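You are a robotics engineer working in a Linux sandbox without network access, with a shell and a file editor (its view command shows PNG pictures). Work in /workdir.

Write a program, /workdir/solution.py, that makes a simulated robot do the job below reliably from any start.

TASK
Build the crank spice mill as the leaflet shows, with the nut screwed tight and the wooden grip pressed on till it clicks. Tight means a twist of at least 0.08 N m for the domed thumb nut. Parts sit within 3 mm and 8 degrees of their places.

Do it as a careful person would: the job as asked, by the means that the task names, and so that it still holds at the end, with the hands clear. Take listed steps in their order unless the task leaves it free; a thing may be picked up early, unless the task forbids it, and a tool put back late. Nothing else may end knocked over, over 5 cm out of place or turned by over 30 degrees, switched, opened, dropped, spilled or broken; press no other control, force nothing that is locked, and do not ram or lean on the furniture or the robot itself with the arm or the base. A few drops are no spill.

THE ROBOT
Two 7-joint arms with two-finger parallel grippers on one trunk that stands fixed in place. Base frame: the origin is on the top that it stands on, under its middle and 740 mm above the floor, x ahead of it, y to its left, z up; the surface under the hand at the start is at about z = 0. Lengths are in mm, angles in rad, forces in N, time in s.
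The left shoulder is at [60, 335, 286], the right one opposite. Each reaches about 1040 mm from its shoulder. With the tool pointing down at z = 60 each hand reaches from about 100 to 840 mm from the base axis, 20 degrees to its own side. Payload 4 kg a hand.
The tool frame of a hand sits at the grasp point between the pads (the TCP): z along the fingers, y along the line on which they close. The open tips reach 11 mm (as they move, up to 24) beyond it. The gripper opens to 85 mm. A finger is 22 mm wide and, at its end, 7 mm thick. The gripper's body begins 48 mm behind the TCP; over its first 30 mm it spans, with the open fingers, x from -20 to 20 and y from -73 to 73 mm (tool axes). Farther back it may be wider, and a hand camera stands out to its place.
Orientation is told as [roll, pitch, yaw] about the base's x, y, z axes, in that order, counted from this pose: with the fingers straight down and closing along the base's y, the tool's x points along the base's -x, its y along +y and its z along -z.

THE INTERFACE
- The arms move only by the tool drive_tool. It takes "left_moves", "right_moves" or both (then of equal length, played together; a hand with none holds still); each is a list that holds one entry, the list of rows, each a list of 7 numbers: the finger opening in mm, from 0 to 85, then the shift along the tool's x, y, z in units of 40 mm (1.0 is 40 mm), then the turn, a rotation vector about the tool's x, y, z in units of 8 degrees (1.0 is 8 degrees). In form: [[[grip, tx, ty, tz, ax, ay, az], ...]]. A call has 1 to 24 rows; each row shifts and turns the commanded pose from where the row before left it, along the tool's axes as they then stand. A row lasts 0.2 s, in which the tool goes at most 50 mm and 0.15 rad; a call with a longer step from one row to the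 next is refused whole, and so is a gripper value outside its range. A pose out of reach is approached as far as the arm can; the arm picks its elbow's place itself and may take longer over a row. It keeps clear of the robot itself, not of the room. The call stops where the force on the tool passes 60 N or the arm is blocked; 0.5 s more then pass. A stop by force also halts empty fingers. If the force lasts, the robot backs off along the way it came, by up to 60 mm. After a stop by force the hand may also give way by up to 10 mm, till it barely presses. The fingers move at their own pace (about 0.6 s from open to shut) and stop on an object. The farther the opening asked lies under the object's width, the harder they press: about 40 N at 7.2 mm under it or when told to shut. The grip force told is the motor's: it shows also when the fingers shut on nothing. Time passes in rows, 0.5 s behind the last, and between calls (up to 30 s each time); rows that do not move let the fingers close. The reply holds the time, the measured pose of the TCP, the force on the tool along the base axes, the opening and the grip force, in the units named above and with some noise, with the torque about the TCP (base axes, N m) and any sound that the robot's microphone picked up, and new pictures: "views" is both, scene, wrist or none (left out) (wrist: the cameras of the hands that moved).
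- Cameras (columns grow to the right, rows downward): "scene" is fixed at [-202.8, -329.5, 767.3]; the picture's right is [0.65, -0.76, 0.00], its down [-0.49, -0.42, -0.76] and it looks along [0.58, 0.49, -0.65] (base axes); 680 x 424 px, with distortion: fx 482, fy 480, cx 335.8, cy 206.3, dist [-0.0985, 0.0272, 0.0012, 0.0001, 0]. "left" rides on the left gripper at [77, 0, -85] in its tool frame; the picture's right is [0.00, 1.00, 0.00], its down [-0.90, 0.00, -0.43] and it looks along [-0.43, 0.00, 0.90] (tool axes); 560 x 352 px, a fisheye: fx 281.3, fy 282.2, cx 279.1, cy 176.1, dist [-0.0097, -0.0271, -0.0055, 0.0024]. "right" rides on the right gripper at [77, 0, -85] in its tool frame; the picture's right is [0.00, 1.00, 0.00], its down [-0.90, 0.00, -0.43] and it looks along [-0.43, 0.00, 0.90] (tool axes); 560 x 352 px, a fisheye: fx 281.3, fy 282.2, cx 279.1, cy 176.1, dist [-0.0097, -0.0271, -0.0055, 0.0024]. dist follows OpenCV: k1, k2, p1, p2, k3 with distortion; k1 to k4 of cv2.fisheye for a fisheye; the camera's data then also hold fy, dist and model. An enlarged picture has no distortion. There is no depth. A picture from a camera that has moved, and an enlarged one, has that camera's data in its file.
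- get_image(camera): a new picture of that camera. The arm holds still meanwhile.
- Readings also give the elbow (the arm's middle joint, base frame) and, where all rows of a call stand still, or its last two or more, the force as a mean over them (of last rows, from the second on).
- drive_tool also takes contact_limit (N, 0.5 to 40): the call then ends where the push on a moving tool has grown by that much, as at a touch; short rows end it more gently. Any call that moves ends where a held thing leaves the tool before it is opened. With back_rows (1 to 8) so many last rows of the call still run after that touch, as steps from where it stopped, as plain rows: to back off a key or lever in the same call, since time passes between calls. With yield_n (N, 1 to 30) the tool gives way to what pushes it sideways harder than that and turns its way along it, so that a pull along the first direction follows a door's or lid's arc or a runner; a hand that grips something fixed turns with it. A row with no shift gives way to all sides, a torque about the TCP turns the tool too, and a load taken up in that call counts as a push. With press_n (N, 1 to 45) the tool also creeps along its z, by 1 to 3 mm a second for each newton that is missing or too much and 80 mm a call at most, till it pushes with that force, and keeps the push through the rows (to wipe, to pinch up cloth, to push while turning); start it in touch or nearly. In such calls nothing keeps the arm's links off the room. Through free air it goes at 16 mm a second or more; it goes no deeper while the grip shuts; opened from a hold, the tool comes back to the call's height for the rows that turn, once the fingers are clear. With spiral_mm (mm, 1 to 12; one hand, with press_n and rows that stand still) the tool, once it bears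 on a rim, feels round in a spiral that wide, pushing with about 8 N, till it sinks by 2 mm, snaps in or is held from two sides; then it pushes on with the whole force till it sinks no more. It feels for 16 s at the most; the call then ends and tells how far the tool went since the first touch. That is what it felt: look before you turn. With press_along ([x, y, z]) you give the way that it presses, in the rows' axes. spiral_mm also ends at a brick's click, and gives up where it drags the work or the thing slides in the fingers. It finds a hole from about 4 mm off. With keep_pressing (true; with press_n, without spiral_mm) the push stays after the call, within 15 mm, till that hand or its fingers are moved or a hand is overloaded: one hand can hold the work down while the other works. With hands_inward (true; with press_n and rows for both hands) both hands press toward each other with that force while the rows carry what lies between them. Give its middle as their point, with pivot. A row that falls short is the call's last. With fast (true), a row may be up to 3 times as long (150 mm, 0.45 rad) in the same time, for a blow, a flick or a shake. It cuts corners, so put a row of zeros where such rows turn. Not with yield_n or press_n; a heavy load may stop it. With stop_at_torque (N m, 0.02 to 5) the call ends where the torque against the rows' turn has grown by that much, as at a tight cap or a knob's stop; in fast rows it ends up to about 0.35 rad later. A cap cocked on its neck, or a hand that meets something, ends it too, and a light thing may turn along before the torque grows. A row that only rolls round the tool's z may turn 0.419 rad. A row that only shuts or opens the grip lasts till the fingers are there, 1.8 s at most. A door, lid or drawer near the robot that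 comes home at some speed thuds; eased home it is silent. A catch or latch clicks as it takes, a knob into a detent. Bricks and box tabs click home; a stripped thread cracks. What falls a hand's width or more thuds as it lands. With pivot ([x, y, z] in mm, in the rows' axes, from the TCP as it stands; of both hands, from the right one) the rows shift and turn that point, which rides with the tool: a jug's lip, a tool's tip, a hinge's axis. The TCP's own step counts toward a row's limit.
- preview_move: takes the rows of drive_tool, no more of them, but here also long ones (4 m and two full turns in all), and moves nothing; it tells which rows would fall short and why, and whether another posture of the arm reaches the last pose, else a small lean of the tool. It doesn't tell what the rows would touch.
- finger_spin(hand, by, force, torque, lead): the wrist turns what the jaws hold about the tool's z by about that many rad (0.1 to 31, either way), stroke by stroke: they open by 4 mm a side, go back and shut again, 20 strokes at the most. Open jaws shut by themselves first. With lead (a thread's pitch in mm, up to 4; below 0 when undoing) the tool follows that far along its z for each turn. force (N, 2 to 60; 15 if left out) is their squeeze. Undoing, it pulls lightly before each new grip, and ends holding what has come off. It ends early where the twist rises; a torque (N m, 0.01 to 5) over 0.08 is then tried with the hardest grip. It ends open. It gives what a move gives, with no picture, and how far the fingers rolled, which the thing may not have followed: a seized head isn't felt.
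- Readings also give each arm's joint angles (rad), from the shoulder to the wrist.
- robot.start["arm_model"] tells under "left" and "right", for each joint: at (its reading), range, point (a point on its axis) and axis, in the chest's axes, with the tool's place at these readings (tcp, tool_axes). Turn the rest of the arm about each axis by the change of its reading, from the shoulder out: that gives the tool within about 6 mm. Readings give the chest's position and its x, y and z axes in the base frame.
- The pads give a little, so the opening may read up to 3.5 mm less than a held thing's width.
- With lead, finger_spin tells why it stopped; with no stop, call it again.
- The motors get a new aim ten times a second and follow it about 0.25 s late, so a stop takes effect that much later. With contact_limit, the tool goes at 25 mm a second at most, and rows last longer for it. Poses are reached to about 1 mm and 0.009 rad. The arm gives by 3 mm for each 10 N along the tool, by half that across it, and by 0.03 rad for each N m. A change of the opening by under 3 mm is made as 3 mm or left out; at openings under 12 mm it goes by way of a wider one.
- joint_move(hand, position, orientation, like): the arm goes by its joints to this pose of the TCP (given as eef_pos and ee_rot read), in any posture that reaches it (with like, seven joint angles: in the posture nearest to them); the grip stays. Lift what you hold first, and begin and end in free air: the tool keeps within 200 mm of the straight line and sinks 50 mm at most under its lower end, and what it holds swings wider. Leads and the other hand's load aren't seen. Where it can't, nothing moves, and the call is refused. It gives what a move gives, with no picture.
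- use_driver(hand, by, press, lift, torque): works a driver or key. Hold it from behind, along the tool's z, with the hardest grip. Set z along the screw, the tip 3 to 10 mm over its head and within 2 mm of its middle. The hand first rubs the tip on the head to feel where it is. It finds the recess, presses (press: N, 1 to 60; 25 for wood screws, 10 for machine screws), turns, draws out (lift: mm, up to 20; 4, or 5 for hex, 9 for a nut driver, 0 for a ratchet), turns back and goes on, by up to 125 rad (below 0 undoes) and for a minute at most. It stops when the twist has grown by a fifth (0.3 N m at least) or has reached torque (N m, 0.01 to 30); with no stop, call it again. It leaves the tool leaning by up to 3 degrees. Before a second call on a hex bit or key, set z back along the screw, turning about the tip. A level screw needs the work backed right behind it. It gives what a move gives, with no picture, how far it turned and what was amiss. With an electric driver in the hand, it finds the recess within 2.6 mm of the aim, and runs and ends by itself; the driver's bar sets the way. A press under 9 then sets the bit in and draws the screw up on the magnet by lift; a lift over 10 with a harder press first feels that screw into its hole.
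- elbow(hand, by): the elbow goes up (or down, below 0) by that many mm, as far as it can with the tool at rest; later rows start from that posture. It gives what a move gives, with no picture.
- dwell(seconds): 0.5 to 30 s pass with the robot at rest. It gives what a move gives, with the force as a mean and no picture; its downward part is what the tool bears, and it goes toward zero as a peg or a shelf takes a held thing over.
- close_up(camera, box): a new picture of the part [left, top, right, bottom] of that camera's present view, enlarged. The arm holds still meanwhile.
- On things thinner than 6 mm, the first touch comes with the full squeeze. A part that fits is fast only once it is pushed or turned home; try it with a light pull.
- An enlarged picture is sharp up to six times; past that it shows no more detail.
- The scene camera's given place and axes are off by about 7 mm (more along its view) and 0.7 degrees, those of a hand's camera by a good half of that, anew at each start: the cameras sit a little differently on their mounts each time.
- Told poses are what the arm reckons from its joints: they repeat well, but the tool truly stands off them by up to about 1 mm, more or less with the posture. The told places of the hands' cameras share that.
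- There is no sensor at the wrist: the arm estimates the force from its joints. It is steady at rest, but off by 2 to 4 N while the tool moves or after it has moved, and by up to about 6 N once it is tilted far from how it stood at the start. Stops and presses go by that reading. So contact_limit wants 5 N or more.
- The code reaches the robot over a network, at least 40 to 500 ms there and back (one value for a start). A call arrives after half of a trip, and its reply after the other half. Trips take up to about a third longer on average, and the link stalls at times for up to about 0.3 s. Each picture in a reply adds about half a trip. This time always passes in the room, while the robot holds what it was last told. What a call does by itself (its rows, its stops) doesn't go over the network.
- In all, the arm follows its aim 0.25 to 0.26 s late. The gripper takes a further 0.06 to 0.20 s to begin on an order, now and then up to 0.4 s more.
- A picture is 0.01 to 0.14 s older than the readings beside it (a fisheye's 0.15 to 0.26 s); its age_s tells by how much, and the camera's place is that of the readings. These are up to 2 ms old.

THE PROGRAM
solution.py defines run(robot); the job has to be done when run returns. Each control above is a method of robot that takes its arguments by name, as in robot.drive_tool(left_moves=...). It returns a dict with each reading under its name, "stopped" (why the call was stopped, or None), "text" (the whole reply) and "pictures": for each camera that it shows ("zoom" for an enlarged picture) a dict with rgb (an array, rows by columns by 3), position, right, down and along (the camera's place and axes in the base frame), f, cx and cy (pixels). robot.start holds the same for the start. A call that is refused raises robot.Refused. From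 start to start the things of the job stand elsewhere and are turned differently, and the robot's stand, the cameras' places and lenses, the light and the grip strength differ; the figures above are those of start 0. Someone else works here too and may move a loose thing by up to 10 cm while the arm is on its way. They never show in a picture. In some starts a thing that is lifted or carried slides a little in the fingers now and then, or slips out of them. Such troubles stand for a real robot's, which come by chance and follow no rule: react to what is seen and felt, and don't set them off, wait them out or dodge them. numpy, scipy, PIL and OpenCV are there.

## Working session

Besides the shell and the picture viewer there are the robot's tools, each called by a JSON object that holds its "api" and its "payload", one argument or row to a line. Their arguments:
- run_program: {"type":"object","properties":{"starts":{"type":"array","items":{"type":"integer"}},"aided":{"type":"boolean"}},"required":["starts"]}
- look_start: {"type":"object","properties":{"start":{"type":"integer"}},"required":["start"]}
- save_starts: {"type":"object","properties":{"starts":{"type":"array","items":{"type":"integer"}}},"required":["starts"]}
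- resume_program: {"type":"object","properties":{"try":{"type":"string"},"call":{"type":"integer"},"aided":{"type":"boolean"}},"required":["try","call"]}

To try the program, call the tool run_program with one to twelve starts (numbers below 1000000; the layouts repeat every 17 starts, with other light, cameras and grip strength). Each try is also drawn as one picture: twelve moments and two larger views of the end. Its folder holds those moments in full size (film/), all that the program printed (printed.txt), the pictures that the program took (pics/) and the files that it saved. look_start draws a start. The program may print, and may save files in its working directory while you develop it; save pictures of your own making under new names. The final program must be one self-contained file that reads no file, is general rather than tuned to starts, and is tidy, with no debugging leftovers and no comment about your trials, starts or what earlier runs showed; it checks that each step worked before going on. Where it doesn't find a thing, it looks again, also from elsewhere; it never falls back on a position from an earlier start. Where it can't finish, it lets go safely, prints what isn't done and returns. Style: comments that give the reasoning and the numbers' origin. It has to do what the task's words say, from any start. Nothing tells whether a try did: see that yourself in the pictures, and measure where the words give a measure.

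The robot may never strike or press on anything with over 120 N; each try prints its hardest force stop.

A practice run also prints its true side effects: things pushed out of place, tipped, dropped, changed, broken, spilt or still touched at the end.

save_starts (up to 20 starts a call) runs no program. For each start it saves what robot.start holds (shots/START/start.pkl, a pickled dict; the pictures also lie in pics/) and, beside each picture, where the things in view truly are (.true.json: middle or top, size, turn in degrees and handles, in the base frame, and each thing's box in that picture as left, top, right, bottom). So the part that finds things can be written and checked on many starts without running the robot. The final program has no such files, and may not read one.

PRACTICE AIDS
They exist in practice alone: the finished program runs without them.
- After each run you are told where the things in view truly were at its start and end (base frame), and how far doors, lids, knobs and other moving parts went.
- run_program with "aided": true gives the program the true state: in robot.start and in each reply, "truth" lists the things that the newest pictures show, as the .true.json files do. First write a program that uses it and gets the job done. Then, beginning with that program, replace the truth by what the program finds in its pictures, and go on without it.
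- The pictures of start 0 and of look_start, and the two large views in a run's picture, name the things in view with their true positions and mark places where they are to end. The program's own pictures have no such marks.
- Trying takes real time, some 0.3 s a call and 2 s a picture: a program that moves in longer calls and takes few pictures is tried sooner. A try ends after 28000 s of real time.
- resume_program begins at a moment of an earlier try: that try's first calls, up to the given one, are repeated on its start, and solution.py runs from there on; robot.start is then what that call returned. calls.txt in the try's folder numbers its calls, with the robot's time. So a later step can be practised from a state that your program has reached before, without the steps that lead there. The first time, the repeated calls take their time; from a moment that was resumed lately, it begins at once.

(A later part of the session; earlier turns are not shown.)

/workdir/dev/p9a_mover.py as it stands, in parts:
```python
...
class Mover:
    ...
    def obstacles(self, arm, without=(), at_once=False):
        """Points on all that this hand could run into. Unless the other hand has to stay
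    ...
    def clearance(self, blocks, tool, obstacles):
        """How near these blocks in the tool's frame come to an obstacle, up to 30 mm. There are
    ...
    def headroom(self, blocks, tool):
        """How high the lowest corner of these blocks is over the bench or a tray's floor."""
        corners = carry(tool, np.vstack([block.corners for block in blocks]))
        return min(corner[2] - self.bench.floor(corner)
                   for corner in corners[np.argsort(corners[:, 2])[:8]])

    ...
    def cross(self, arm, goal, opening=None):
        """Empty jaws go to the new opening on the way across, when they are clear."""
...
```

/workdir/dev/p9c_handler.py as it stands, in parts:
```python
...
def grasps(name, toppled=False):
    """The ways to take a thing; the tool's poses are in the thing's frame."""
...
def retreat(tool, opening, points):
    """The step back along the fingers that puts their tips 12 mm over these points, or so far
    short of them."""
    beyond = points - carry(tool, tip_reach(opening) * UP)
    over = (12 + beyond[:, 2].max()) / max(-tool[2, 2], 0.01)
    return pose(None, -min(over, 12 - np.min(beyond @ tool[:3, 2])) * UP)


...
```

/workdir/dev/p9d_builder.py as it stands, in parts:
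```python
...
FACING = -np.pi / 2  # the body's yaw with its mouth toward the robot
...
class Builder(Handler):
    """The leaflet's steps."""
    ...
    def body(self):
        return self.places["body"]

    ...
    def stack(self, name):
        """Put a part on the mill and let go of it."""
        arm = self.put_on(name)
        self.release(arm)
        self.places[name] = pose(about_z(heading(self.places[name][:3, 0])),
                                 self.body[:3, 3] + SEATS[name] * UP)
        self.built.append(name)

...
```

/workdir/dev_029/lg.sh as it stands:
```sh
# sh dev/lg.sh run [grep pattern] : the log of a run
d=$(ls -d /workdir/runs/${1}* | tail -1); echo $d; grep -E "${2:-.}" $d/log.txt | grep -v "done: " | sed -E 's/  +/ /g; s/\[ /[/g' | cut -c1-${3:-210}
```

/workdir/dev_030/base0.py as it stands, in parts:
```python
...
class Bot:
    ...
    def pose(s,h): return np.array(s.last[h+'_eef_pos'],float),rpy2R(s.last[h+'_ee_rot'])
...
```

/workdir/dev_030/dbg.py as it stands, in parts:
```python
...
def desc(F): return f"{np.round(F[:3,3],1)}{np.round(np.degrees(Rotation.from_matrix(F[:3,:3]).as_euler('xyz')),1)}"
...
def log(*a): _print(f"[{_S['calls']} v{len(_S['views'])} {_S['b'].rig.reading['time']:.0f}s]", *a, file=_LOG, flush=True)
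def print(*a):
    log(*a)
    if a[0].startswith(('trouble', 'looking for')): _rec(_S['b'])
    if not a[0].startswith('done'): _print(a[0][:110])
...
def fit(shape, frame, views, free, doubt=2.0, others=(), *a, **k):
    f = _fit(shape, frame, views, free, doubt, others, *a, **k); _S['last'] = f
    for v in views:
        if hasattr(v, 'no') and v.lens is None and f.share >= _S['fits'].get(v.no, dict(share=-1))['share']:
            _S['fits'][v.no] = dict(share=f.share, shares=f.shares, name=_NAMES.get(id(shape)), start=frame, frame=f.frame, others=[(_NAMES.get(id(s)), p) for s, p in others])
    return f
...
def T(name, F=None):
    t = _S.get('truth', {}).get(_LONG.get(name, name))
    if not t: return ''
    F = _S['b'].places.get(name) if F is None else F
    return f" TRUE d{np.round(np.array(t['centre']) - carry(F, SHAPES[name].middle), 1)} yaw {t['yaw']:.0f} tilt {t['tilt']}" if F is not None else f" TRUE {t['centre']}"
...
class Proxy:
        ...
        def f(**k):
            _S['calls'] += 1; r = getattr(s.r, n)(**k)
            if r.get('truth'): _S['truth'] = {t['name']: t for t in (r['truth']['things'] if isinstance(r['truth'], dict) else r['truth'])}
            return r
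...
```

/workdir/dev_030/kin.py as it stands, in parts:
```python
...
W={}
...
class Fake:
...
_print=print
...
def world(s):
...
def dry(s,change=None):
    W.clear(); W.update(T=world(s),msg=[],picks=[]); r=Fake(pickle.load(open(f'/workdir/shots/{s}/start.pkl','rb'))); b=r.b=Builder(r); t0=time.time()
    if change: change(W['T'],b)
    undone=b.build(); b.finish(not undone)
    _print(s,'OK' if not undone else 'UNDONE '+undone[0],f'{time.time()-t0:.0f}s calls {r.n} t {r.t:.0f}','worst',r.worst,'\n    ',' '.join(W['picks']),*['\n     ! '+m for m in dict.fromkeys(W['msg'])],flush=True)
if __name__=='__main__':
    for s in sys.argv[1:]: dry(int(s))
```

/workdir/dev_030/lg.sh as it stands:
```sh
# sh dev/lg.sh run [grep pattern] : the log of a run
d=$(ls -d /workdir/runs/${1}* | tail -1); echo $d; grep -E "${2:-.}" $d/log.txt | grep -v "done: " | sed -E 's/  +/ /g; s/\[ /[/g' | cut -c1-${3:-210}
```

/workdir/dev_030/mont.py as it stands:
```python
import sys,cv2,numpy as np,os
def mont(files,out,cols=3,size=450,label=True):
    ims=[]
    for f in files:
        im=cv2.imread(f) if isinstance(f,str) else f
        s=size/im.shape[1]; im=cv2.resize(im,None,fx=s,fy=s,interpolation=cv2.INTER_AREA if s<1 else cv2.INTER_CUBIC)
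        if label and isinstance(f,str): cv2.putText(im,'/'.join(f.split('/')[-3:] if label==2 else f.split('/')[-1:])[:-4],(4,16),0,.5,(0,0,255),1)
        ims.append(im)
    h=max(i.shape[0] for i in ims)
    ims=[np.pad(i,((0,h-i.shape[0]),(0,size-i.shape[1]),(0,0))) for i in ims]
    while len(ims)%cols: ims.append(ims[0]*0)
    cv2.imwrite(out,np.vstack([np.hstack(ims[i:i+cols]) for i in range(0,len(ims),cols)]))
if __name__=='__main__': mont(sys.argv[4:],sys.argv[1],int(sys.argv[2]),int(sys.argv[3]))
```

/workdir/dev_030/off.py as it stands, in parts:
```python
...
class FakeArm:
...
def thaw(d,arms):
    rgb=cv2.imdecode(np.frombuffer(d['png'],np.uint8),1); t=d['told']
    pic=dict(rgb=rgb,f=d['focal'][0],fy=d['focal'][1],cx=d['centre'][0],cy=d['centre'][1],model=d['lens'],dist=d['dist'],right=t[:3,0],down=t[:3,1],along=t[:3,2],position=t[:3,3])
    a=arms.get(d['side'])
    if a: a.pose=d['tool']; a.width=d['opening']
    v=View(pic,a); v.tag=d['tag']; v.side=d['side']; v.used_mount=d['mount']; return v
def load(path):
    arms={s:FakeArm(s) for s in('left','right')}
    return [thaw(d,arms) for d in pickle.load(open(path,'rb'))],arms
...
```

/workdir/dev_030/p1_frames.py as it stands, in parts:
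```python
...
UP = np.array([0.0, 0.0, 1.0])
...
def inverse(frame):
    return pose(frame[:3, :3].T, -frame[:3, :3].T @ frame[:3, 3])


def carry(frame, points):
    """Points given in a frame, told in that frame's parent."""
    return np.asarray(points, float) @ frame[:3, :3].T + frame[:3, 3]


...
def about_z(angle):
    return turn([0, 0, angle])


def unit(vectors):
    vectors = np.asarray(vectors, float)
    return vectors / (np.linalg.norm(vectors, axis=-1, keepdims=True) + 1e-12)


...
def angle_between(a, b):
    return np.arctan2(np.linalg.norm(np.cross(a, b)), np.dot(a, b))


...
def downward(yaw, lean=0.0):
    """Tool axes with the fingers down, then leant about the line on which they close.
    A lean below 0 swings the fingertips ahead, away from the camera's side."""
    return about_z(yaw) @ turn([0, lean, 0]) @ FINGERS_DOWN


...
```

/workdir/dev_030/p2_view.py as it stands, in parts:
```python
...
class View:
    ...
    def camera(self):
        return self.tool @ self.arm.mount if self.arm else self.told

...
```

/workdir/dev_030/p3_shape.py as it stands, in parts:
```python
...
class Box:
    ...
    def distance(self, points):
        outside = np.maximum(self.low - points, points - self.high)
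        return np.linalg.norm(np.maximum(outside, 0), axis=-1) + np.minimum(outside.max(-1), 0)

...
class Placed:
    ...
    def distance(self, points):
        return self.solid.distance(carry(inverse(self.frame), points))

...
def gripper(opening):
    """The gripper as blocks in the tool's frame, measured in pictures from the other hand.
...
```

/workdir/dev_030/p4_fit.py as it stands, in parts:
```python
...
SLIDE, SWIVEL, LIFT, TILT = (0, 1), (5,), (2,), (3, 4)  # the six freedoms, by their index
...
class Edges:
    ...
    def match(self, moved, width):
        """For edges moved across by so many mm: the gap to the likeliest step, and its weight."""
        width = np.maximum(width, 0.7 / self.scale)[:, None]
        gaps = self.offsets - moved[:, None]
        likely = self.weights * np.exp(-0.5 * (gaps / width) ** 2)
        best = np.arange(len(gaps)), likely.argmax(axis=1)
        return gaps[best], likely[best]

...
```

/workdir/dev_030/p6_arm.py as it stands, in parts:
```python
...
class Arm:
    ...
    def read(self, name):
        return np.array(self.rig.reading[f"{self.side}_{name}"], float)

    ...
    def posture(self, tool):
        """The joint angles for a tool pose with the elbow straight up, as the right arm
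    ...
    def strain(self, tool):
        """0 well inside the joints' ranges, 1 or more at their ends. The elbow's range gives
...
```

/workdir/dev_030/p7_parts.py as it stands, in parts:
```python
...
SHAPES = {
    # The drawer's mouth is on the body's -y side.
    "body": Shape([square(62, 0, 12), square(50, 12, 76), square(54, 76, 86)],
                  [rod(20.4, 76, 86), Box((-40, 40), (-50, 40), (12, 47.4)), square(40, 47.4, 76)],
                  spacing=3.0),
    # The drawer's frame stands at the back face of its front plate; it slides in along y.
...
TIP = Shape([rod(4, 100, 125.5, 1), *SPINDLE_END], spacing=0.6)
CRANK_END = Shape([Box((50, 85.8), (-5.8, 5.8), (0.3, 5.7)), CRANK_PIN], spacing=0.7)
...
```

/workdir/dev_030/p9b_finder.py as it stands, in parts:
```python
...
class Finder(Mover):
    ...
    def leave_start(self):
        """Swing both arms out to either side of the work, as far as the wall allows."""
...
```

```bash
cd /workdir; export OMP_NUM_THREADS=1; cat > /tmp/h1.py <<'EOF'
exec(open('/workdir/dev/off.py').read())
import re
SH=dict(SHAPES,TIP=TIP,CRANK_END=CRANK_END)
nums=lambda s: np.array([float(x) for x in re.findall(r'-?\d+\.?\d*', s)])
def sight_axes(view,p,k):
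    s=unit(view.camera[:3,3]-p); a=unit(np.cross(UP,s)); n=np.cross(s,a); m=unit(n*[1,1,k*k]); return np.stack([a,m,np.cross(a,m)],1)
def pf(shape,F,v,doubt,others,k):
    if k==0: return fit(shape,F,[v],SLIDE,doubt,others,sway=(3,3,1.5,.1,.1,.1)).frame
    return fit(shape,F,[v],SLIDE,doubt,others,sight_axes(v,carry(F,shape.middle),k),sway=(3,3,1.5,.1,.1,.1)).frame
out=[]
for d in sorted(glob.glob('/workdir/runs/028_*')+glob.glob('/workdir/runs/029_*')+glob.glob('/workdir/runs/030_*')):
    D=pickle.load(open(d+'/D.pkl','rb')); Fs=pickle.load(open(d+'/F.pkl','rb')); arms={s:FakeArm(s) for s in('left','right')}
    def V(i):
        v=thaw(D[i],arms); v.arm.mount=v.used_mount; return v
    cur=None
    for l in open(d+'/log.txt'):
        m=re.match(r'\[\d+ v(\d+) \d+s\] (\w+) ?(.*)',l)
        if not m: continue
        n,k,rest=int(m[1]),m[2],m[3]
        if k=='grasp': cur=dict(run=d[-11:],name=re.match(r'(.*) (left|right)',rest)[1],v0=n)
        elif not cur: continue
        elif k=='held' and 'TRUE d' in rest: cur['held']=nums(rest.split('TRUE d')[1])[:3]
        elif k=='check' and 'check' not in cur and 'TRUE d' in rest and 'SLID' not in rest: cur['check']=nums(rest.split('TRUE d')[1])[:3]; cur['vc']=n-1
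        elif k=='entry' and 'check' in cur and 'held' in cur and 'TRUE d' in rest and n-2==cur['vc']:
            c,cur=cur,None; name=c['name']
            if name in('crank','spindle','drawer','body'): continue
            c['entry']=nums(rest.split('TRUE d')[1])[:3]; f=Fs[c['v0']]; oth=[(SH[a],b) for a,b in f['others']]
            v0,v1,vc,ve=V(c['v0']),V(c['v0']+1),V(c['vc']),V(n-1); sh=SHAPES[name]
            c['theta']=angle_between(UP,v1.camera[:3,3]-carry(f['start'],sh.middle)); c['dh']={}; c['de']={}
            for kk in(0,.4,.7,1):
                F=pf(sh,pf(sh,f['start'],v0,2,oth,kk),v1,1.5,oth,kk)
                if kk==0: F0=F
                c['dh'][kk]=vc.tool[:3,:3]@v1.tool[:3,:3].T@(F-F0)[:3,3]
            c['dh']['none']=vc.tool[:3,:3]@v1.tool[:3,:3].T@(f['start']-F0)[:3,3]
            g=Fs[n-1]; es=SH[g['name']]; oth=[(SH[a],b) for a,b in g['others']]; st=pose(g['frame'][:3,:3],g['start'][:3,3]); c['target']=g['name']
            for kk in(0,.4,.7,1):
                F=pf(es,st,ve,2,oth,kk)
                if kk==0: F0=F
                c['de'][kk]=(F-F0)[:3,3]
            c['de']['none']=(st-F0)[:3,3]
            c['sight']=unit((carry(vc.tool,vc.arm.mount[:3,3])-vc.tool[:3,3])*[1,1,0])
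            out.append(c)
pickle.dump(out,open('/tmp/h1.pkl','wb')); print(len(out))
EOF
time python3 /tmp/h1.py; cat > /tmp/h2.py <<'EOF'
import pickle,numpy as np
np.set_printoptions(suppress=True,precision=2,linewidth=200)
O=pickle.load(open('/tmp/h1.pkl','rb'))
for tg in('body','TIP','CRANK_END'):
  for lo,hi in((0,.9),(.9,2)):
    S=[c for c in O if lo<c['theta']<hi and c['target']==tg]
    if not S: continue
    print(tg,lo,len(S))
    for kh in(0,.4,.7,1,'none'):
        row=[]
        for ke in(0,.4,.7,1,'none'):
            r=np.array([(c['check']-c['dh'][kh]-c['entry']+c['de'][ke])[:2] for c in S]); s=np.array([c['sight'][:2] for c in S]); al=(r*s).sum(1); ac=r[:,0]*s[:,1]-r[:,1]*s[:,0]
            row.append(f"{al.mean():5.2f} {al.std():.2f} {np.abs(al).max():.1f} |{np.sqrt((ac**2).mean()):.2f}")
        print('  ',f'{kh:>5}','   '.join(row))
EOF
python3 /tmp/h2.py; cat /tmp/ka.txt /tmp/kb.txt | cut -c1-150
```

```text
145
body 0 31
       0 -0.25 0.78 1.8 |0.58   -0.25 0.78 1.8 |0.58   -0.25 0.77 1.8 |0.58   -0.26 0.77 1.8 |0.58   -0.37 0.66 2.1 |0.77
     0.4 -0.29 0.89 3.2 |0.62   -0.29 0.89 3.2 |0.62   -0.29 0.88 3.2 |0.62   -0.29 0.88 3.2 |0.62   -0.41 0.76 2.8 |0.79
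     0.7 -0.27 0.87 3.1 |0.63   -0.27 0.87 3.1 |0.63   -0.27 0.86 3.1 |0.64   -0.28 0.86 3.1 |0.64   -0.39 0.74 2.8 |0.81
       1 -0.25 0.85 3.1 |0.65   -0.26 0.85 3.1 |0.65   -0.26 0.85 3.1 |0.65   -0.26 0.84 3.1 |0.65   -0.38 0.73 2.7 |0.83
    none -0.12 0.81 1.9 |0.75   -0.12 0.81 1.9 |0.75   -0.12 0.80 1.9 |0.75   -0.12 0.80 1.9 |0.76   -0.24 0.69 1.6 |0.94
body 0.9 14
       0  0.11 0.90 2.1 |0.49    0.12 0.87 2.1 |0.48    0.10 0.88 2.1 |0.47    0.04 0.86 2.1 |0.49   -0.31 0.94 2.1 |0.59
     0.4  0.14 0.77 2.0 |0.47    0.15 0.75 2.1 |0.46    0.13 0.75 2.1 |0.45    0.07 0.73 2.1 |0.48   -0.28 0.77 2.0 |0.58
     0.7  0.16 0.76 2.0 |0.48    0.17 0.75 2.0 |0.46    0.15 0.74 2.0 |0.45    0.09 0.73 2.0 |0.48   -0.26 0.73 1.9 |0.59
       1  0.17 0.79 1.9 |0.48    0.18 0.78 1.9 |0.46    0.16 0.77 1.9 |0.45    0.10 0.76 2.0 |0.48   -0.25 0.74 1.9 |0.59
    none  0.19 0.87 2.0 |0.56    0.20 0.87 2.0 |0.55    0.18 0.86 2.0 |0.53    0.12 0.85 2.0 |0.47   -0.23 0.80 2.1 |0.63
TIP 0 77
       0 -0.04 0.55 1.3 |0.47   -0.04 0.55 1.3 |0.47   -0.03 0.54 1.3 |0.47   -0.02 0.54 1.3 |0.47   -0.03 0.77 2.7 |0.57
     0.4 -0.04 0.55 1.3 |0.47   -0.04 0.54 1.3 |0.47   -0.04 0.54 1.3 |0.47   -0.03 0.53 1.2 |0.47   -0.03 0.76 2.7 |0.56
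     0.7 -0.06 0.54 1.3 |0.47   -0.05 0.54 1.2 |0.47   -0.05 0.53 1.2 |0.47   -0.04 0.53 1.2 |0.47   -0.04 0.76 2.6 |0.57
       1 -0.07 0.54 1.2 |0.47   -0.06 0.53 1.2 |0.47   -0.06 0.53 1.2 |0.47   -0.05 0.52 1.2 |0.47   -0.05 0.76 2.6 |0.57
    none -0.12 0.58 1.4 |0.67   -0.11 0.58 1.3 |0.67   -0.11 0.57 1.3 |0.67   -0.10 0.57 1.2 |0.67   -0.10 0.80 2.5 |0.69
TIP 0.9 4
       0  0.35 0.36 0.7 |0.80    0.31 0.35 0.7 |0.80    0.25 0.33 0.6 |0.80    0.19 0.31 0.6 |0.80   -0.17 0.21 0.4 |1.33
     0.4  0.39 0.39 0.8 |0.79    0.35 0.38 0.8 |0.79    0.29 0.36 0.8 |0.79    0.23 0.34 0.7 |0.79   -0.13 0.24 0.4 |1.33
     0.7  0.42 0.43 1.0 |0.79    0.39 0.42 1.0 |0.79    0.33 0.41 0.9 |0.79    0.26 0.40 0.8 |0.79   -0.10 0.30 0.4 |1.33
       1  0.45 0.48 1.1 |0.79    0.41 0.47 1.1 |0.79    0.35 0.46 1.0 |0.79    0.29 0.44 0.9 |0.79   -0.08 0.35 0.4 |1.33
    none  0.48 0.57 1.3 |1.23    0.44 0.56 1.3 |1.23    0.38 0.55 1.2 |1.23    0.32 0.54 1.1 |1.23   -0.04 0.45 0.6 |1.74
CRANK_END 0 7
       0 -0.44 0.44 1.1 |0.70   -0.45 0.44 1.1 |0.70   -0.52 0.51 1.5 |0.70   -0.55 0.53 1.6 |0.71   -0.90 0.63 2.2 |1.03
     0.4 -0.39 0.47 1.1 |0.69   -0.40 0.47 1.1 |0.69   -0.47 0.54 1.4 |0.70   -0.51 0.56 1.6 |0.70   -0.86 0.65 2.2 |1.02
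     0.7 -0.34 0.54 1.1 |0.69   -0.35 0.54 1.1 |0.69   -0.41 0.60 1.4 |0.70   -0.45 0.61 1.5 |0.70   -0.80 0.69 2.2 |1.02
       1 -0.29 0.62 1.0 |0.69   -0.30 0.61 1.1 |0.69   -0.37 0.66 1.4 |0.69   -0.40 0.67 1.5 |0.70   -0.75 0.74 2.2 |1.02
    none -0.20 0.72 1.4 |0.68   -0.21 0.71 1.4 |0.68   -0.27 0.74 1.3 |0.69   -0.31 0.75 1.3 |0.70   -0.66 0.80 2.0 |1.03
CRANK_END 0.9 12
       0 -0.86 0.72 2.1 |0.37   -0.85 0.80 2.2 |0.37   -0.92 0.82 2.3 |0.37   -0.95 0.89 2.5 |0.37   -1.07 1.15 3.1 |0.50
     0.4 -0.82 0.72 2.4 |0.37   -0.80 0.78 2.5 |0.38   -0.87 0.81 2.6 |0.37   -0.90 0.87 2.8 |0.37   -1.02 1.12 3.4 |0.50
     0.7 -0.75 0.79 2.7 |0.37   -0.73 0.84 2.8 |0.38   -0.80 0.86 2.9 |0.38   -0.83 0.91 3.1 |0.38   -0.95 1.15 3.7 |0.50
       1 -0.70 0.83 2.8 |0.37   -0.69 0.87 2.9 |0.38   -0.75 0.89 3.1 |0.37   -0.78 0.94 3.2 |0.37   -0.90 1.17 3.8 |0.50
    none -0.63 0.89 3.0 |0.72   -0.61 0.93 3.1 |0.73   -0.68 0.95 3.3 |0.72   -0.71 0.99 3.4 |0.73   -0.83 1.20 4.0 |0.73
5 UNDONE slide the drawer in 10s calls 71 t 204 worst (1.16, 'left', '<__main__.Ar', [212.0, 386.0, 245.0], [0.4, -0.0, 0.0, 2.2, 0.0, 1.3, 0.0], 359)
     body:l 
     ! slide_drawer_in: trouble: no hand can get at the drawer @blocker<pick<fetch<enter_drawer
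0 OK 78s calls 292 t 759 worst (0.63, 'right', 'screw_nut_on', [400.0, 153.0, 251.0], [1.0, 0.9, 0.0, 0.6, 0.1, 1.8, 0.6], 706) 
     body:l draw:l draw:r ring:l spin:l hopp:l cove:l coll:l sett:r cran:r nut:l grip:l nut:l
1 OK 75s calls 312 t 841 worst (0.59, 'left', 'survey', [371.0, 300.0, 250.0], [-0.1, 0.1, 0.0, 2.0, 0.0, 1.1, 0.0], 416) 
     body:l draw:r ring:l spin:l hopp:l cove:r0.4 coll:r sett:r cran:r0.4 cran:l nut:r grip:r0.4 nut:r
2 OK 110s calls 284 t 737 worst (0.59, 'left', 'survey', [371.0, 297.0, 250.0], [-0.1, 0.1, 0.0, 2.0, 0.0, 1.1, 0.0], 416) 
     draw:l ring:r spin:l hopp:l cove:r coll:r sett:r cran:r cran:r nut:r grip:r0.6 nut:r
9 OK 69s calls 277 t 741 worst (0.63, 'right', 'setting ring', [364.0, -386.0, 249.0], [-0.2, 0.1, 0.0, 2.0, -0.0, 1.1, 1.8], 413) 
     body:l draw:l ring:r spin:l hopp:l cove:r0.4 coll:r sett:r cran:r nut:r grip:r0.4 nut:r
10 OK 77s calls 297 t 797 worst (0.55, 'right', 'press_grip_on', [216.0, -412.0, 121.0], [-0.2, 0.2, 0.0, 2.4, 0.2, 0.8, 0.4], 280) 
     body:l draw:l ring:r spin:l hopp:l cove:r coll:r sett:r cran:r nut:r grip:r0.4 nut:r
11 OK 105s calls 319 t 841 worst (0.76, 'right', 'slide_drawer_in', [209.0, 280.0, 90.0], [1.2, 1.0, 0.0, 1.0, -0.3, 1.2, -1.2], 650) 
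     body:l draw:r draw:l ring:l0.6 spin:l hopp:l cove:l coll:r sett:r cran:r0.7 cran:l nut:r grip:r0.6 nut:r
real	1m40.851s
user	1m5.036s
sys	0m1.099s
```

```bash
cd /workdir; python3 - <<'EOF'
import re,glob,collections
n=0; seqs=[]
for d in sorted(glob.glob('runs/02[89]_*')+glob.glob('runs/030_*')):
    name=None; seq=[]
    for l in open(d+'/log.txt'):
        m=re.match(r'\[\d+ v(\d+) \d+s\] (\w+):? ?(.*)',l)
        if not m: continue
        k,rest=m[2],m[3]
        if k=='held': name=rest.split(' w ')[0]
        if k=='entry': seq=['E']
        elif k=='lower' and seq:
            z=float(re.findall(r'-?\d+\.?\d*',rest)[2]); F=re.findall(r'-?\d+\.?\d*',rest.split(' F ')[1])[2]; seq.append(f"{rest[0]}{z}({F})"); n+=1
        elif k in('release','trouble','spin') and seq:
            if any(s[0]=='T' for s in seq[1:-1]) or k=='trouble': print(d[5:],name,' '.join(seq[1:]),k)
            seq=[]
print(n)
EOF
for d in runs/029_* runs/030_*; do sed -n '/STEP 10/,/STEP 11/p' $d/log.txt | grep '\] crank ' | tail -1 | cut -d' ' -f4- | cut -c1-100; done
```

```text
028_start13 hopper F102.1(0.5) T98.0(1.6) T86.0(3.1) release
029_start38 hopper F101.3(1.2) T96.7(-1.2) T86.2(2.) release
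029_start41 ring burr T84.7(-1.7) T83.9(-2.2) T83.1(-0.9) trouble
029_start41 ring burr T84.5(-1.7) T84.4(0.5) T84.3(0.) trouble
029_start41 cover  trouble
029_start44 hopper F102.4(2.9) T102.0(-0.1) T102.3(0.7) T102.2(1.3) trouble
029_start44 hopper F101.9(1.8) T101.6(0.6) T101.9(-0.2) T101.8(-0.6) trouble
029_start44 hopper F101.9(0.4) T96.5(1.2) T86.3(1.5) release
030_start58 ring burr T85.9(-1.8) T85.6(-2.4) T85.1(0.) trouble
030_start58 ring burr T84.9(-2.) T84.6(-0.5) T84.5(0.1) trouble
030_start59 crank F189.5(0.5) T184.1(-2.3) T183.7(-1.1) T183.2(0.5) trouble
030_start60 spindle T70.9(-1.9) F64.9(-0.4) F51.5(1.4) release
030_start60 grip T191.5(1.8) T188.3(1.2) release
030_start62 grip T189.8(2.9) F183.5(0.9) release
386
crank [0.51 0.57] [401.3 170.4 178.9][ -0.9   3.3 -94.4]  TRUE d[-0.5 -0.4  0.3] yaw -94 tilt 2  TRU
crank [0.52 0.59] [435.2  73.2 179.3][ 0.6  3.9 89.5]  TRUE d[ 0.3 -0.4 -0.6] yaw 90 tilt 4  TRUE d[
crank [0.68 0.52] [343.1 192.4 179. ][ -0.2   3.1 -91.2]  TRUE d[-0.4 -0.4  0.1] yaw -91 tilt 3  TRU
crank [0.55 0.66] [402.6 -91.9 179.4][ 0.1  2.2 86.2]  TRUE d[-0.3  1.1 -0.9] yaw 86 tilt 2  TRUE d[
crank [0.56 0.54] [ 398.8 -140.4  179.3][ 0.5  3.6 91.4]  TRUE d[0.  0.3 0.2] yaw 91 tilt 3  TRUE d[
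crank [0.57 0.55] [395.  253.8 179.8][ -1.3   4.6 -96.1]  TRUE d[-0.1  0.3 -0.7] yaw -96 tilt 4  TRU
crank [0.52 0.62] [406.4  94.1 179.6][ 0.4  2.8 91. ]  TRUE d[-0.8 -0.1 -0.8] yaw 91 tilt 3  TRUE d[
crank [0.57 0.53] [402.  -91.7 179.2][ 0.7  4.9 82.6]  TRUE d[-0.2 -0.3 -0.9] yaw 82 tilt 5  TRUE d[
crank [0.62 0.63] [403.8 -99.4 179. ][ 0.8  2.1 93. ]  TRUE d[ 0.  -0.4 -0.6] yaw 93 tilt 2  TRUE d[
crank [0.6  0.69] [ 400.7 -129.   179.4][-0.6  4.4 92.3]  TRUE d[ 0.  -0.3 -0.4] yaw 92 tilt 4  TRUE
crank [0.56 0.58] [401.8  96.5 179.8][ 0.4  4.1 88.2]  TRUE d[ 0.9 -0.7 -1.1] yaw 88 tilt 4  TRUE d[
crank [0.59 0.59] [407.  169.4 179.7][ -0.4   3.2 -94.4]  TRUE d[-0.2 -0.4 -0.5] yaw -94 tilt 3  TRU
crank [0.61 0.53] [399.5 -89.1 176.7][ 1.3  2.2 84.6]  TRUE d[0.5 0.4 1.8] yaw 85 tilt 2  TRUE d[-2.
crank [0.49 0.55] [387.8  93.9 180.2][ 0.2  3.9 88.3]  TRUE d[-0.  -0.1 -1.6] yaw 88 tilt 4  TRUE d[
crank [0.45 0.67] [ 401.7 -106.2  179.5][ 0.2  4.9 83.1]  TRUE d[ 0.5 -0.8 -0.1] yaw 83 tilt 5  TRUE
```

```bash
cd /workdir; export OMP_NUM_THREADS=1; cat /tmp/ka.txt /tmp/kb.txt | cut -c1-150 | grep -v '^    '; cat > /tmp/k7.py <<'EOF'
src=open('/workdir/dev/kin.py').read().replace("if __name__=='__main__':","if 0:")
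exec(src)
s=5; W.update(T=world(s),msg=[],picks=[]); r=Fake(pickle.load(open(f'/workdir/shots/{s}/start.pkl','rb'))); b=r.b=Builder(r)
b.places.update(W['T']); b.middle=b.body[1,3]; b.leave_start(); b.site=b.places['body']=pose(about_z(FACING),[340,b.middle,0])
F=b.places['drawer']
for arm in b.rig.arms:
  ob=b.obstacles(arm,['drawer'])
  for g in grasps('drawer'):
    t=F@g.tool; bk=retreat(t,85,carry(F,SHAPES['drawer'].cloud))
    if arm.strain(t)<1.5: _print(arm.side,desc(t),arm.posture(t)[0].round(1),round(arm.posture(t)[1]),round(arm.strain(t),2),'head',round(b.headroom(gripper(78),t),1),'room',round(b.clearance(gripper(85),t,ob),1),round(b.clearance(gripper(85),t@pose(None,-60*UP),ob),1),round(bk[2,3]),round(b.clearance(gripper(85),t@bk,ob),1))
EOF
python3 /tmp/k7.py; grep -n "def gripper" -A22 dev/p3_shape.py; grep -h "grasp drawer" runs/029_start39/log.txt runs/02*_start22/log.txt runs/02*_start5/log.txt
```

```text
5 UNDONE slide the drawer in 10s calls 71 t 204 worst (1.16, 'left', '<__main__.Ar', [212.0, 386.0, 245.0], [0.4, -0.0, 0.0, 2.2, 0.0, 1.3, 0.0], 359)
0 OK 78s calls 292 t 759 worst (0.63, 'right', 'screw_nut_on', [400.0, 153.0, 251.0], [1.0, 0.9, 0.0, 0.6, 0.1, 1.8, 0.6], 706) 
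1 OK 75s calls 312 t 841 worst (0.59, 'left', 'survey', [371.0, 300.0, 250.0], [-0.1, 0.1, 0.0, 2.0, 0.0, 1.1, 0.0], 416) 
2 OK 110s calls 284 t 737 worst (0.59, 'left', 'survey', [371.0, 297.0, 250.0], [-0.1, 0.1, 0.0, 2.0, 0.0, 1.1, 0.0], 416) 
3 OK 76s calls 285 t 738 worst (0.55, 'left', 'survey', [371.0, 271.0, 250.0], [-0.2, 0.1, 0.0, 2.0, 0.0, 1.1, 0.0], 419) 
9 OK 69s calls 277 t 741 worst (0.63, 'right', 'setting ring', [364.0, -386.0, 249.0], [-0.2, 0.1, 0.0, 2.0, -0.0, 1.1, 1.8], 413) 
10 OK 77s calls 297 t 797 worst (0.55, 'right', 'press_grip_on', [216.0, -412.0, 121.0], [-0.2, 0.2, 0.0, 2.4, 0.2, 0.8, 0.4], 280) 
11 OK 105s calls 319 t 841 worst (0.76, 'right', 'slide_drawer_in', [209.0, 280.0, 90.0], [1.2, 1.0, 0.0, 1.0, -0.3, 1.2, -1.2], 650) 
12 OK 104s calls 302 t 783 worst (0.87, 'left', 'cover', [350.0, 268.0, 265.0], [-0.2, 0.0, 0.0, 2.0, 0.0, 1.1, -0.1], 414) 
left [208.63 380.    28.43] [180.    14.32   0.  ] [ 0.2  0.6  0.   2.6 -0.2  0.3 -0. ] 235 1.37 head 8.6 room 8.0 30.0 -39 30.0
left [209.1  380.    29.56] [180.    25.78   0.  ] [ 0.2  0.7  0.   2.4 -0.1  0.6 -0. ] 289 0.38 head 8.6 room 8.1 -2.4 -40 2.1
left [209.53 380.    30.03] [180.    37.24   0.  ] [ 0.1  0.8  0.   2.2 -0.1  0.8 -0. ] 341 0.0 head 8.6 room 6.2 -20.2 -43 -14.3
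left [208.63 380.    28.43] [180.   -14.32 180.  ] [ 0.2  0.6  0.   2.6 -0.2  0.3  3.1] 235 1.46 head 8.6 room 8.0 25.2 -39 25.2
left [209.1  380.    29.56] [180.   -25.78 180.  ] [ 0.2  0.7  0.   2.4 -0.1  0.6  3.1] 289 1.44 head 8.6 room 8.1 25.6 -40 27.7
left [209.53 380.    30.03] [180.   -37.24 180.  ] [ 0.1  0.8  0.   2.2 -0.1  0.8  3.1] 341 1.44 head 8.6 room 7.9 -4.6 -43 2.4
right [180.   380.    26.13] [180.   0.   0.] [ 1.4  1.3  0.   0.4  0.   1.4 -1.4] 722 1.14 head 8.6 room 4.4 -6.1 -40 2.5
right [208.63 380.    28.43] [180.    14.32   0.  ] [ 1.3  1.5  0.   0.  -0.2  1.7 -1.3] 746 1.33 head 8.6 room 8.0 30.0 -39 30.0
right [180.   380.    26.13] [180.   0. 180.] [1.4 1.3 0.  0.4 0.  1.4 1.7] 722 1.14 head 8.6 room -11.4 -16.1 -40 -11.4
right [208.63 380.    28.43] [180.   -14.32 180.  ] [ 1.3  1.5  0.   0.  -0.2  1.7  1.9] 746 1.33 head 8.6 room 8.0 25.2 -39 25.2
196:def gripper(opening):
197-    """The gripper as blocks in the tool's frame, measured in pictures from the other hand.
198-    First come the wrist, the block behind it and the camera, which its own camera can't see."""
199-    tip, half = tip_reach(opening), opening / 2
200-    blocks = [Box((-44, 44), (-44, 44), (-340, -98)), Box((-70, -35), (-19, 19), (-130, -83)),
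201-              Box((35, 98), (-22, 22), (-130, -82)), Box((-20, 20), (-43, 43), (-100, -48))]
202-    links = np.linspace((half, half + 32, tip - 42), (0, 63 + 0.1 * opening, -70 - 0.3 * opening), 5)
203-    for side in (-1, 1):
204-        blocks += [Box((-11, 11), (side * half, side * (half + 7)), (tip - 38, tip)),
205-                   Box((-8, 8), (side * half, side * (half + 14)), (tip - 45, tip - 6))]
206-        for lower, upper in zip(links, links[1:]):
207-            blocks.append(Box((-16, 16), (side * upper[0], side * max(lower[1], upper[1])),
208-                              (lower[2], upper[2])))
209-    return blocks
[128 v46 300s] grasp drawer left cost 0.65 [208.4 379.9  29.4][180.   37.2  -0. ] open 85.0 strain 0.0
[154 v51 358s] grasp drawer right cost 0.0 [141.5 176.8  21.5][180.   0. -60.] open 85.0 strain 0.52
[255 v108 629s] grasp drawer left cost 0.65 [209.6 379.5  29.4][180.   37.2  -0.3] open 85.0 strain 0.0
[279 v113 680s] grasp drawer left cost 0.45 [156.9 151.3  25. ][180.   25.8 -59.9] open 85.0 strain 0.0
[299 v118 724s] grasp drawer left cost 0.45 [156.3 151.   25. ][180.   25.8 -59.9] open 85.0 strain 0.0
[317 v123 766s] grasp drawer left cost 0.45 [155.7 151.5  25. ][180.   25.8 -60. ] open 85.0 strain 0.0
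[345 v128 820s] grasp drawer left cost 0.45 [155.5 150.4  25. ][180.   25.8 -60.2] open 85.0 strain 0.0
[365 v133 864s] grasp drawer left cost 0.45 [155.2 151.4  25. ][180.   25.8 -59.7] open 85.0 strain 0.0
[388 v138 909s] grasp drawer left cost 0.45 [155.7 150.7  25. ][180.   25.8 -59.3] open 85.0 strain 0.0
[411 v143 954s] grasp drawer left cost 0.45 [154.2 152.6  25. ][180.   25.8 -59.8] open 85.0 strain 0.0
[434 v148 1001s] grasp drawer left cost 0.45 [155.5 151.5  25. ][180.   25.8 -59.9] open 85.0 strain 0.0
[456 v153 1045s] grasp drawer left cost 0.45 [155.4 150.7  25. ][180.   25.8 -59.9] open 85.0 strain 0.0
[478 v158 1088s] grasp drawer left cost 0.45 [156.6 151.3  25. ][180.   25.8 -59.8] open 85.0 strain 0.0
[500 v163 1132s] grasp drawer left cost 0.45 [156.2 152.7  25. ][180.   25.8 -59.9] open 85.0 strain 0.0
[521 v168 1176s] grasp drawer left cost 0.45 [155.5 152.7  25. ][180.   25.8 -60.5] open 85.0 strain 0.0
[544 v173 1221s] grasp drawer left cost 0.45 [155.4 152.8  25. ][180.   25.8 -59.7] open 85.0 strain 0.0
[567 v178 1265s] grasp drawer left cost 0.45 [156.5 150.9  25. ][180.   25.8 -60.4] open 85.0 strain 0.0
[594 v183 1316s] grasp drawer left cost 0.45 [156. 151.  25.][180.   25.8 -60.5] open 85.0 strain 0.0
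[616 v188 1364s] grasp drawer left cost 0.45 [156.6 152.5  25. ][180.   25.8 -59.9] open 85.0 strain 0.0
[640 v193 1412s] grasp drawer left cost 0.45 [156.7 151.9  25. ][180.   25.8 -60. ] open 85.0 strain 0.0
[661 v198 1456s] grasp drawer left cost 0.45 [155.7 152.6  25. ][180.   25.8 -59.9] open 85.0 strain 0.0
[679 v203 1497s] grasp drawer left cost 0.45 [156.8 151.5  25. ][180.   25.8 -60.1] open 85.0 strain 0.0
[154 v53 321s] grasp drawer left cost 0.65 [209.  379.3  29.4][180.   37.2   0.1] open 85.0 strain 0.0
[182 v58 377s] grasp drawer right cost 0.0 [180.6 176.5  21.5][180.    0.   90.7] open 85.0 strain 0.0
```

```bash
cd /workdir; sh dev/lg.sh 029_start39 . 230 | sed -n '/STEP 2/,/STEP 3/p' | head -14;  sh dev/lg.sh 029_start39 'spindle' 150 | head -4; sh dev/lg.sh 028_start22 . 200 | sed -n '/STEP 2/,/STEP 3/p' | head -7; python3 - <<'EOF'
exec(open('/workdir/dev/off.py').read())
print(downward(0.3,0.45)); 
import inspect; print(open('/workdir/dev/p1_frames.py').read()[-2600:])
EOF
```

```text
[122 v44 284s] STEP 2 real 406s
[128 v46 300s] inspect left drawer True [0.62 0.59] [164.9 380. 4. ][0. 0. -90.] TRUE d[1.1 0.1 0.6] yaw -90 tilt 0
[128 v46 300s] grasp drawer left cost 0.65 [208.4 379.9 29.4][180. 37.2 -0. ] open 85.0 strain 0.0
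[139 v48 318s] held drawer w 78.0 [0.61] [164.8 380.4 5.1][-0.5 0.2 -90.2] J [0. 0.8 -0.2 2.2 0. 0.8 -0.2] TRUE d[1.1 -0.2 0.2] yaw -90 tilt 0
[142 v49 331s] check drawer 0.63 TRUE d[0.1 -0.8 0. ] yaw -150 tilt 0
[144 v49 336s] lower True [134.2 188.8 0.5][-0.1 0.2 -150. ] F [-0.7 0.5 -1. ]
[144 v49 336s] release drawer [134.2 188.8 0.5][-0.1 0.2 -150. ]
[154 v51 358s] inspect right drawer True [0.66 0.61] [134.4 188.9 0. ][0. 0. -150.] TRUE d[-0.5 -0.9 0.6] yaw -150 tilt 0
[154 v51 358s] grasp drawer right cost 0.0 [141.5 176.8 21.5][180. 0. -60.] open 85.0 strain 0.52
[161 v53 370s] held drawer w 78.0 [0.62] [134.6 187.9 0.1][-0.1 0.2 -149.9] J [1.5 0.8 0.1 1.6 -0.2 0.7 -2.3] TRUE d[-0.7 -0.9 0.3] yaw -150 tilt 0
[164 v54 378s] check drawer 0.69 TRUE d[-1. -0.4 -0. ] yaw -82 tilt 0
[166 v55 380s] check drawer 0.67 TRUE d[-1.1 -0.4 0.3] yaw -82 tilt 0
[175 v55 397s] lower False [247.3 193.5 12.8][-0.4 0.1 -90.3] F [-0.9 0.7 -1.6]
[175 v55 397s] release drawer [247.3 193.5 12.8][-0.4 0.1 -90.3]
/workdir/runs/029_start39
[74 v35 178s] spindle [376.1 381.8 5. ][0. 0. 0.]
[261 v70 591s] inspect left spindle True [0.67] [375.8 380. 5. ][0. 0. 4.4] TRUE d[0.2 0. -0.3] yaw -88 tilt 0
[261 v70 591s] grasp spindle left cost 0.25 [376. 376.9 157.6][-180. 14.3 -85.6] open 20.9 strain 0.0
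[250 v106 618s] STEP 2 real 900s
[255 v108 629s] inspect left drawer True [0.63 0.61] [166. 379.7 4. ][0. 0. -90.3] TRUE d[-0. 0.5 0.6] yaw -90 tilt 0
[255 v108 629s] grasp drawer left cost 0.65 [209.6 379.5 29.4][180. 37.2 -0.3] open 85.0 strain 0.0
[268 v110 647s] held drawer w 78.1 [0.54] [166.9 381.2 4. ][0.4 -0.2 -90.3] J [-0. 0.8 -0.2 2.2 0.1 0.8 -0.3] TRUE d[-0.6 -0.1 0. ] yaw -90 tilt 0
[271 v111 667s] check drawer 0.66 TRUE d[-0.8 -0. -0.8] yaw -150 tilt 0
[273 v111 672s] lower True [135.5 188.5 0.5][-0.1 -0.1 -149.8] F [0.7 1.3 2.1]
[273 v111 672s] release drawer [135.5 188.5 0.5][-0.1 -0.1 -149.8]
[[-0.86 -0.3  -0.42]
 [-0.27  0.96 -0.13]
 [ 0.43  0.   -0.9 ]]
)):
    matrix = np.eye(4)
    if rotation is not None:
        matrix[:3, :3] = rotation
    matrix[:3, 3] = place
    return matrix


def inverse(frame):
    return pose(frame[:3, :3].T, -frame[:3, :3].T @ frame[:3, 3])


def carry(frame, points):
    """Points given in a frame, told in that frame's parent."""
    return np.asarray(points, float) @ frame[:3, :3].T + frame[:3, 3]


def shifted(frame, by):
    return pose(frame[:3, :3], frame[:3, 3] + by)


def turn(vector):
    return Rotation.from_rotvec(np.array(vector, float)).as_matrix()


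def turn_vector(rotation):
    return Rotation.from_matrix(rotation).as_rotvec()


def about_z(angle):
    return turn([0, 0, angle])


def unit(vectors):
    vectors = np.asarray(vectors, float)
    return vectors / (np.linalg.norm(vectors, axis=-1, keepdims=True) + 1e-12)


def wrap(angle, period=2 * np.pi):
    return (angle + period / 2) % period - period / 2


def heading(vector):
    return np.arctan2(vector[1], vector[0])


def level(angle):
    """The level unit vector with that heading."""
    return np.array([np.cos(angle), np.sin(angle), 0.0])


def angle_between(a, b):
    return np.arctan2(np.linalg.norm(np.cross(a, b)), np.dot(a, b))


def angle_about(axis, a, b):
    """The signed angle from direction a to direction b, both square to the axis."""
    return np.arctan2(np.cross(a, b) @ axis, np.dot(a, b))


def turn_onto(a, b):
    """The shortest turn that takes direction a to direction b."""
    return turn(unit(np.cross(a, b)) * angle_between(a, b))


def downward(yaw, lean=0.0):
    """Tool axes with the fingers down, then leant about the line on which they close.
    A lean below 0 swings the fingertips ahead, away from the camera's side."""
    return about_z(yaw) @ turn([0, lean, 0]) @ FINGERS_DOWN


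def blend(a, b, share):
    between = turn_vector(a[:3, :3].T @ b[:3, :3])
    return pose(a[:3, :3] @ turn(share * between), a[:3, 3] + share * (b[:3, 3] - a[:3, 3]))


def circle(count):
    return np.arange(count) * 2 * np.pi / count


def ball(centre, radius):
    """Six points that span a ball."""
    return centre + radius * np.vstack([np.eye(3), -np.eye(3)])


def upright(frame, height):
    """The level frame over the same spot and with the same heading, at that height."""
    return pose(about_z(heading(frame[:3, 0])), [*frame[:2, 3], height])


def tilt(frame):
    return angle_between(frame[:3, 2], UP)


def gap(a, b):
    """How far two poses are apart, as (mm, rad)."""
    return (np.linalg.norm(a[:3, 3] - b[:3, 3]),
            np.linalg.norm(turn_vector(a[:3, :3].T @ b[:3, :3])))
```

```bash
cd /workdir; export OMP_NUM_THREADS=1; cat >> /tmp/k7.py <<'EOF'
arm=b.rig.left; ob=b.obstacles(arm,['drawer']); g=[g for g in grasps('drawer') if abs(g.cost-.65)<.01]
for gg in g:
    t=F@gg.tool
    if arm.strain(t)<.5:
        for bk in (0,20,43,60):
            tt=t@pose(None,-bk*UP); loc=carry(inverse(tt),ob); D=np.array([bl.distance(loc) for bl in gripper(85)]); i,j=np.unravel_index(D.argmin(),D.shape); _print(bk,D.min(),i,ob[j],loc[j],tt[:3,3],tt[:3,0],tt[:3,2])
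_print({k:v[:3,3] for k,v in b.places.items()})
EOF
python3 /tmp/k7.py | tail -6
```

```text
right [208.63 380.    28.43] [180.   -14.32 180.  ] [ 1.3  1.5  0.   0.  -0.2  1.7  1.9] 746 1.33 head 8.6 room 8.0 25.2 -39 25.2
0 6.176690782728043 2 [372.06 379.31  72.2 ] [ 103.87    0.69 -131.94] [209.53 380.    30.03] [ 0.8   0.   -0.61] [-0.61 -0.   -0.8 ]
20 -2.938088466073907 2 [372.06 379.31  91.2 ] [  92.37    0.69 -127.06] [221.63 380.    45.95] [ 0.8   0.   -0.61] [-0.61 -0.   -0.8 ]
43 -14.257111141424645 2 [372.06 379.31 105.45] [  83.74    0.69 -115.41] [235.55 380.    64.26] [ 0.8   0.   -0.61] [-0.61 -0.   -0.8 ]
60 -20.249700207425803 2 [372.06 379.31 119.7 ] [  75.12    0.69 -109.75] [245.84 380.    77.79] [ 0.8   0.   -0.61] [-0.61 -0.   -0.8 ]
{'body': array([340., 194.,   0.]), 'drawer': array([166. , 380. ,   4.6]), 'ring burr': array([  4., 473.,   0.]), 'spindle': array([376. , 380. ,   4.7]), 'hopper': array([306.  , 480.03,   4.  ]), 'cover': array([196.  ,  -4.97,   4.  ]), 'collar': array([301. ,  20.1,   4. ]), 'setting ring': array([301., -35.,   4.]), 'crank': array([271.3,  70.4,   4.3]), 'nut': array([301., -93.,   4.]), 'grip': array([108.05,   5.94,   0.5 ]), 'burr tray': array([276., 430.,   0.]), 'crank tray': array([276., -35.,   0.]), 'leaflet': array([466., 210.,   0.])}
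```

```bash
cd /workdir; python3 - <<'EOF'
import re,glob,collections,numpy as np
from scipy.spatial.transform import Rotation as R
nums=lambda s: np.array([float(x) for x in re.findall(r'-?\d+\.?\d*', s)])
S=collections.defaultdict(list)
for d in sorted(glob.glob('runs/02[789]_*')+glob.glob('runs/030_*')):
    ent=False
    for l in open(d+'/log.txt'):
        m=re.match(r'\[\d+ v(\d+) \d+s\] (\w+):? ?(.*)',l)
        if not m: continue
        k,rest=m[2],m[3]
        if k=='grasp':
            name=re.match(r'(.*) (left|right)',rest)[1]; e=nums(re.findall(r'\[([^\]]*)\]',rest)[1]); lean=round(float(np.arccos(-R.from_euler('xyz',e,degrees=True).as_matrix()[2,2]))*np.sign(e[1]+1e-9),1); ent=False
        if k=='entry': ent=True
        elif k in('release','trouble','spin') and ent: S[name,lean].append('X' if k=='trouble' else '.'); ent=False
for k in sorted(S): print(k,''.join(S[k]))
EOF
cat /tmp/ka.txt /tmp/kb.txt | cut -c1-150 | grep -v '^    ' | tail -12
```

```text
('collar', np.float64(0.0)) ........................
('collar', np.float64(0.2)) ....
('cover', np.float64(-0.2)) .
('cover', np.float64(0.0)) ............X....
('cover', np.float64(0.2)) .......
('cover', np.float64(0.5)) ...
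('cover', np.float64(0.6)) ..
('crank', np.float64(-0.5)) .
('crank', np.float64(-0.4)) .
('crank', np.float64(-0.3)) .X.
('crank', np.float64(-0.1)) .
('crank', np.float64(-0.0)) .............
('crank', np.float64(0.1)) .
('crank', np.float64(0.2)) ....
('crank', np.float64(0.3)) ...
('grip', np.float64(-0.5)) .
('grip', np.float64(0.0)) .......
('grip', np.float64(0.2)) .
('grip', np.float64(0.5)) ........
('grip', np.float64(0.6)) .......
('hopper', np.float64(0.3)) ....................XX...........
('nut', np.float64(0.0)) .........................
('ring burr', np.float64(0.0)) ..............
('ring burr', np.float64(0.2)) ....
('ring burr', np.float64(0.5)) ........
('ring burr', np.float64(0.6)) X.....XXXX..
('setting ring', np.float64(0.0)) .........................
('setting ring', np.float64(0.2)) ...
('spindle', np.float64(0.0)) ...............................
('spindle', np.float64(0.2)) ..
5 UNDONE slide the drawer in 10s calls 71 t 204 worst (1.16, 'left', '<__main__.Ar', [212.0, 386.0, 245.0], [0.4, -0.0, 0.0, 2.2, 0.0, 1.3, 0.0], 359)
0 OK 78s calls 292 t 759 worst (0.63, 'right', 'screw_nut_on', [400.0, 153.0, 251.0], [1.0, 0.9, 0.0, 0.6, 0.1, 1.8, 0.6], 706) 
1 OK 75s calls 312 t 841 worst (0.59, 'left', 'survey', [371.0, 300.0, 250.0], [-0.1, 0.1, 0.0, 2.0, 0.0, 1.1, 0.0], 416) 
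2 OK 110s calls 284 t 737 worst (0.59, 'left', 'survey', [371.0, 297.0, 250.0], [-0.1, 0.1, 0.0, 2.0, 0.0, 1.1, 0.0], 416) 
3 OK 76s calls 285 t 738 worst (0.55, 'left', 'survey', [371.0, 271.0, 250.0], [-0.2, 0.1, 0.0, 2.0, 0.0, 1.1, 0.0], 419) 
4 OK 69s calls 280 t 730 worst (0.62, 'left', 'hopper', [373.0, 348.0, 273.0], [-0.3, 0.1, 0.0, 2.0, -0.4, 1.2, 0.3], 421) 
9 OK 69s calls 277 t 741 worst (0.63, 'right', 'setting ring', [364.0, -386.0, 249.0], [-0.2, 0.1, 0.0, 2.0, -0.0, 1.1, 1.8], 413) 
10 OK 77s calls 297 t 797 worst (0.55, 'right', 'press_grip_on', [216.0, -412.0, 121.0], [-0.2, 0.2, 0.0, 2.4, 0.2, 0.8, 0.4], 280) 
11 OK 105s calls 319 t 841 worst (0.76, 'right', 'slide_drawer_in', [209.0, 280.0, 90.0], [1.2, 1.0, 0.0, 1.0, -0.3, 1.2, -1.2], 650) 
12 OK 104s calls 302 t 783 worst (0.87, 'left', 'cover', [350.0, 268.0, 265.0], [-0.2, 0.0, 0.0, 2.0, 0.0, 1.1, -0.1], 414) 
13 OK 61s calls 294 t 774 worst (0.57, 'left', 'survey', [371.0, 285.0, 250.0], [-0.1, 0.1, 0.0, 2.0, 0.0, 1.1, 0.0], 417) <stdin>:12: RuntimeWarning: invalid value encountered in arccos
```

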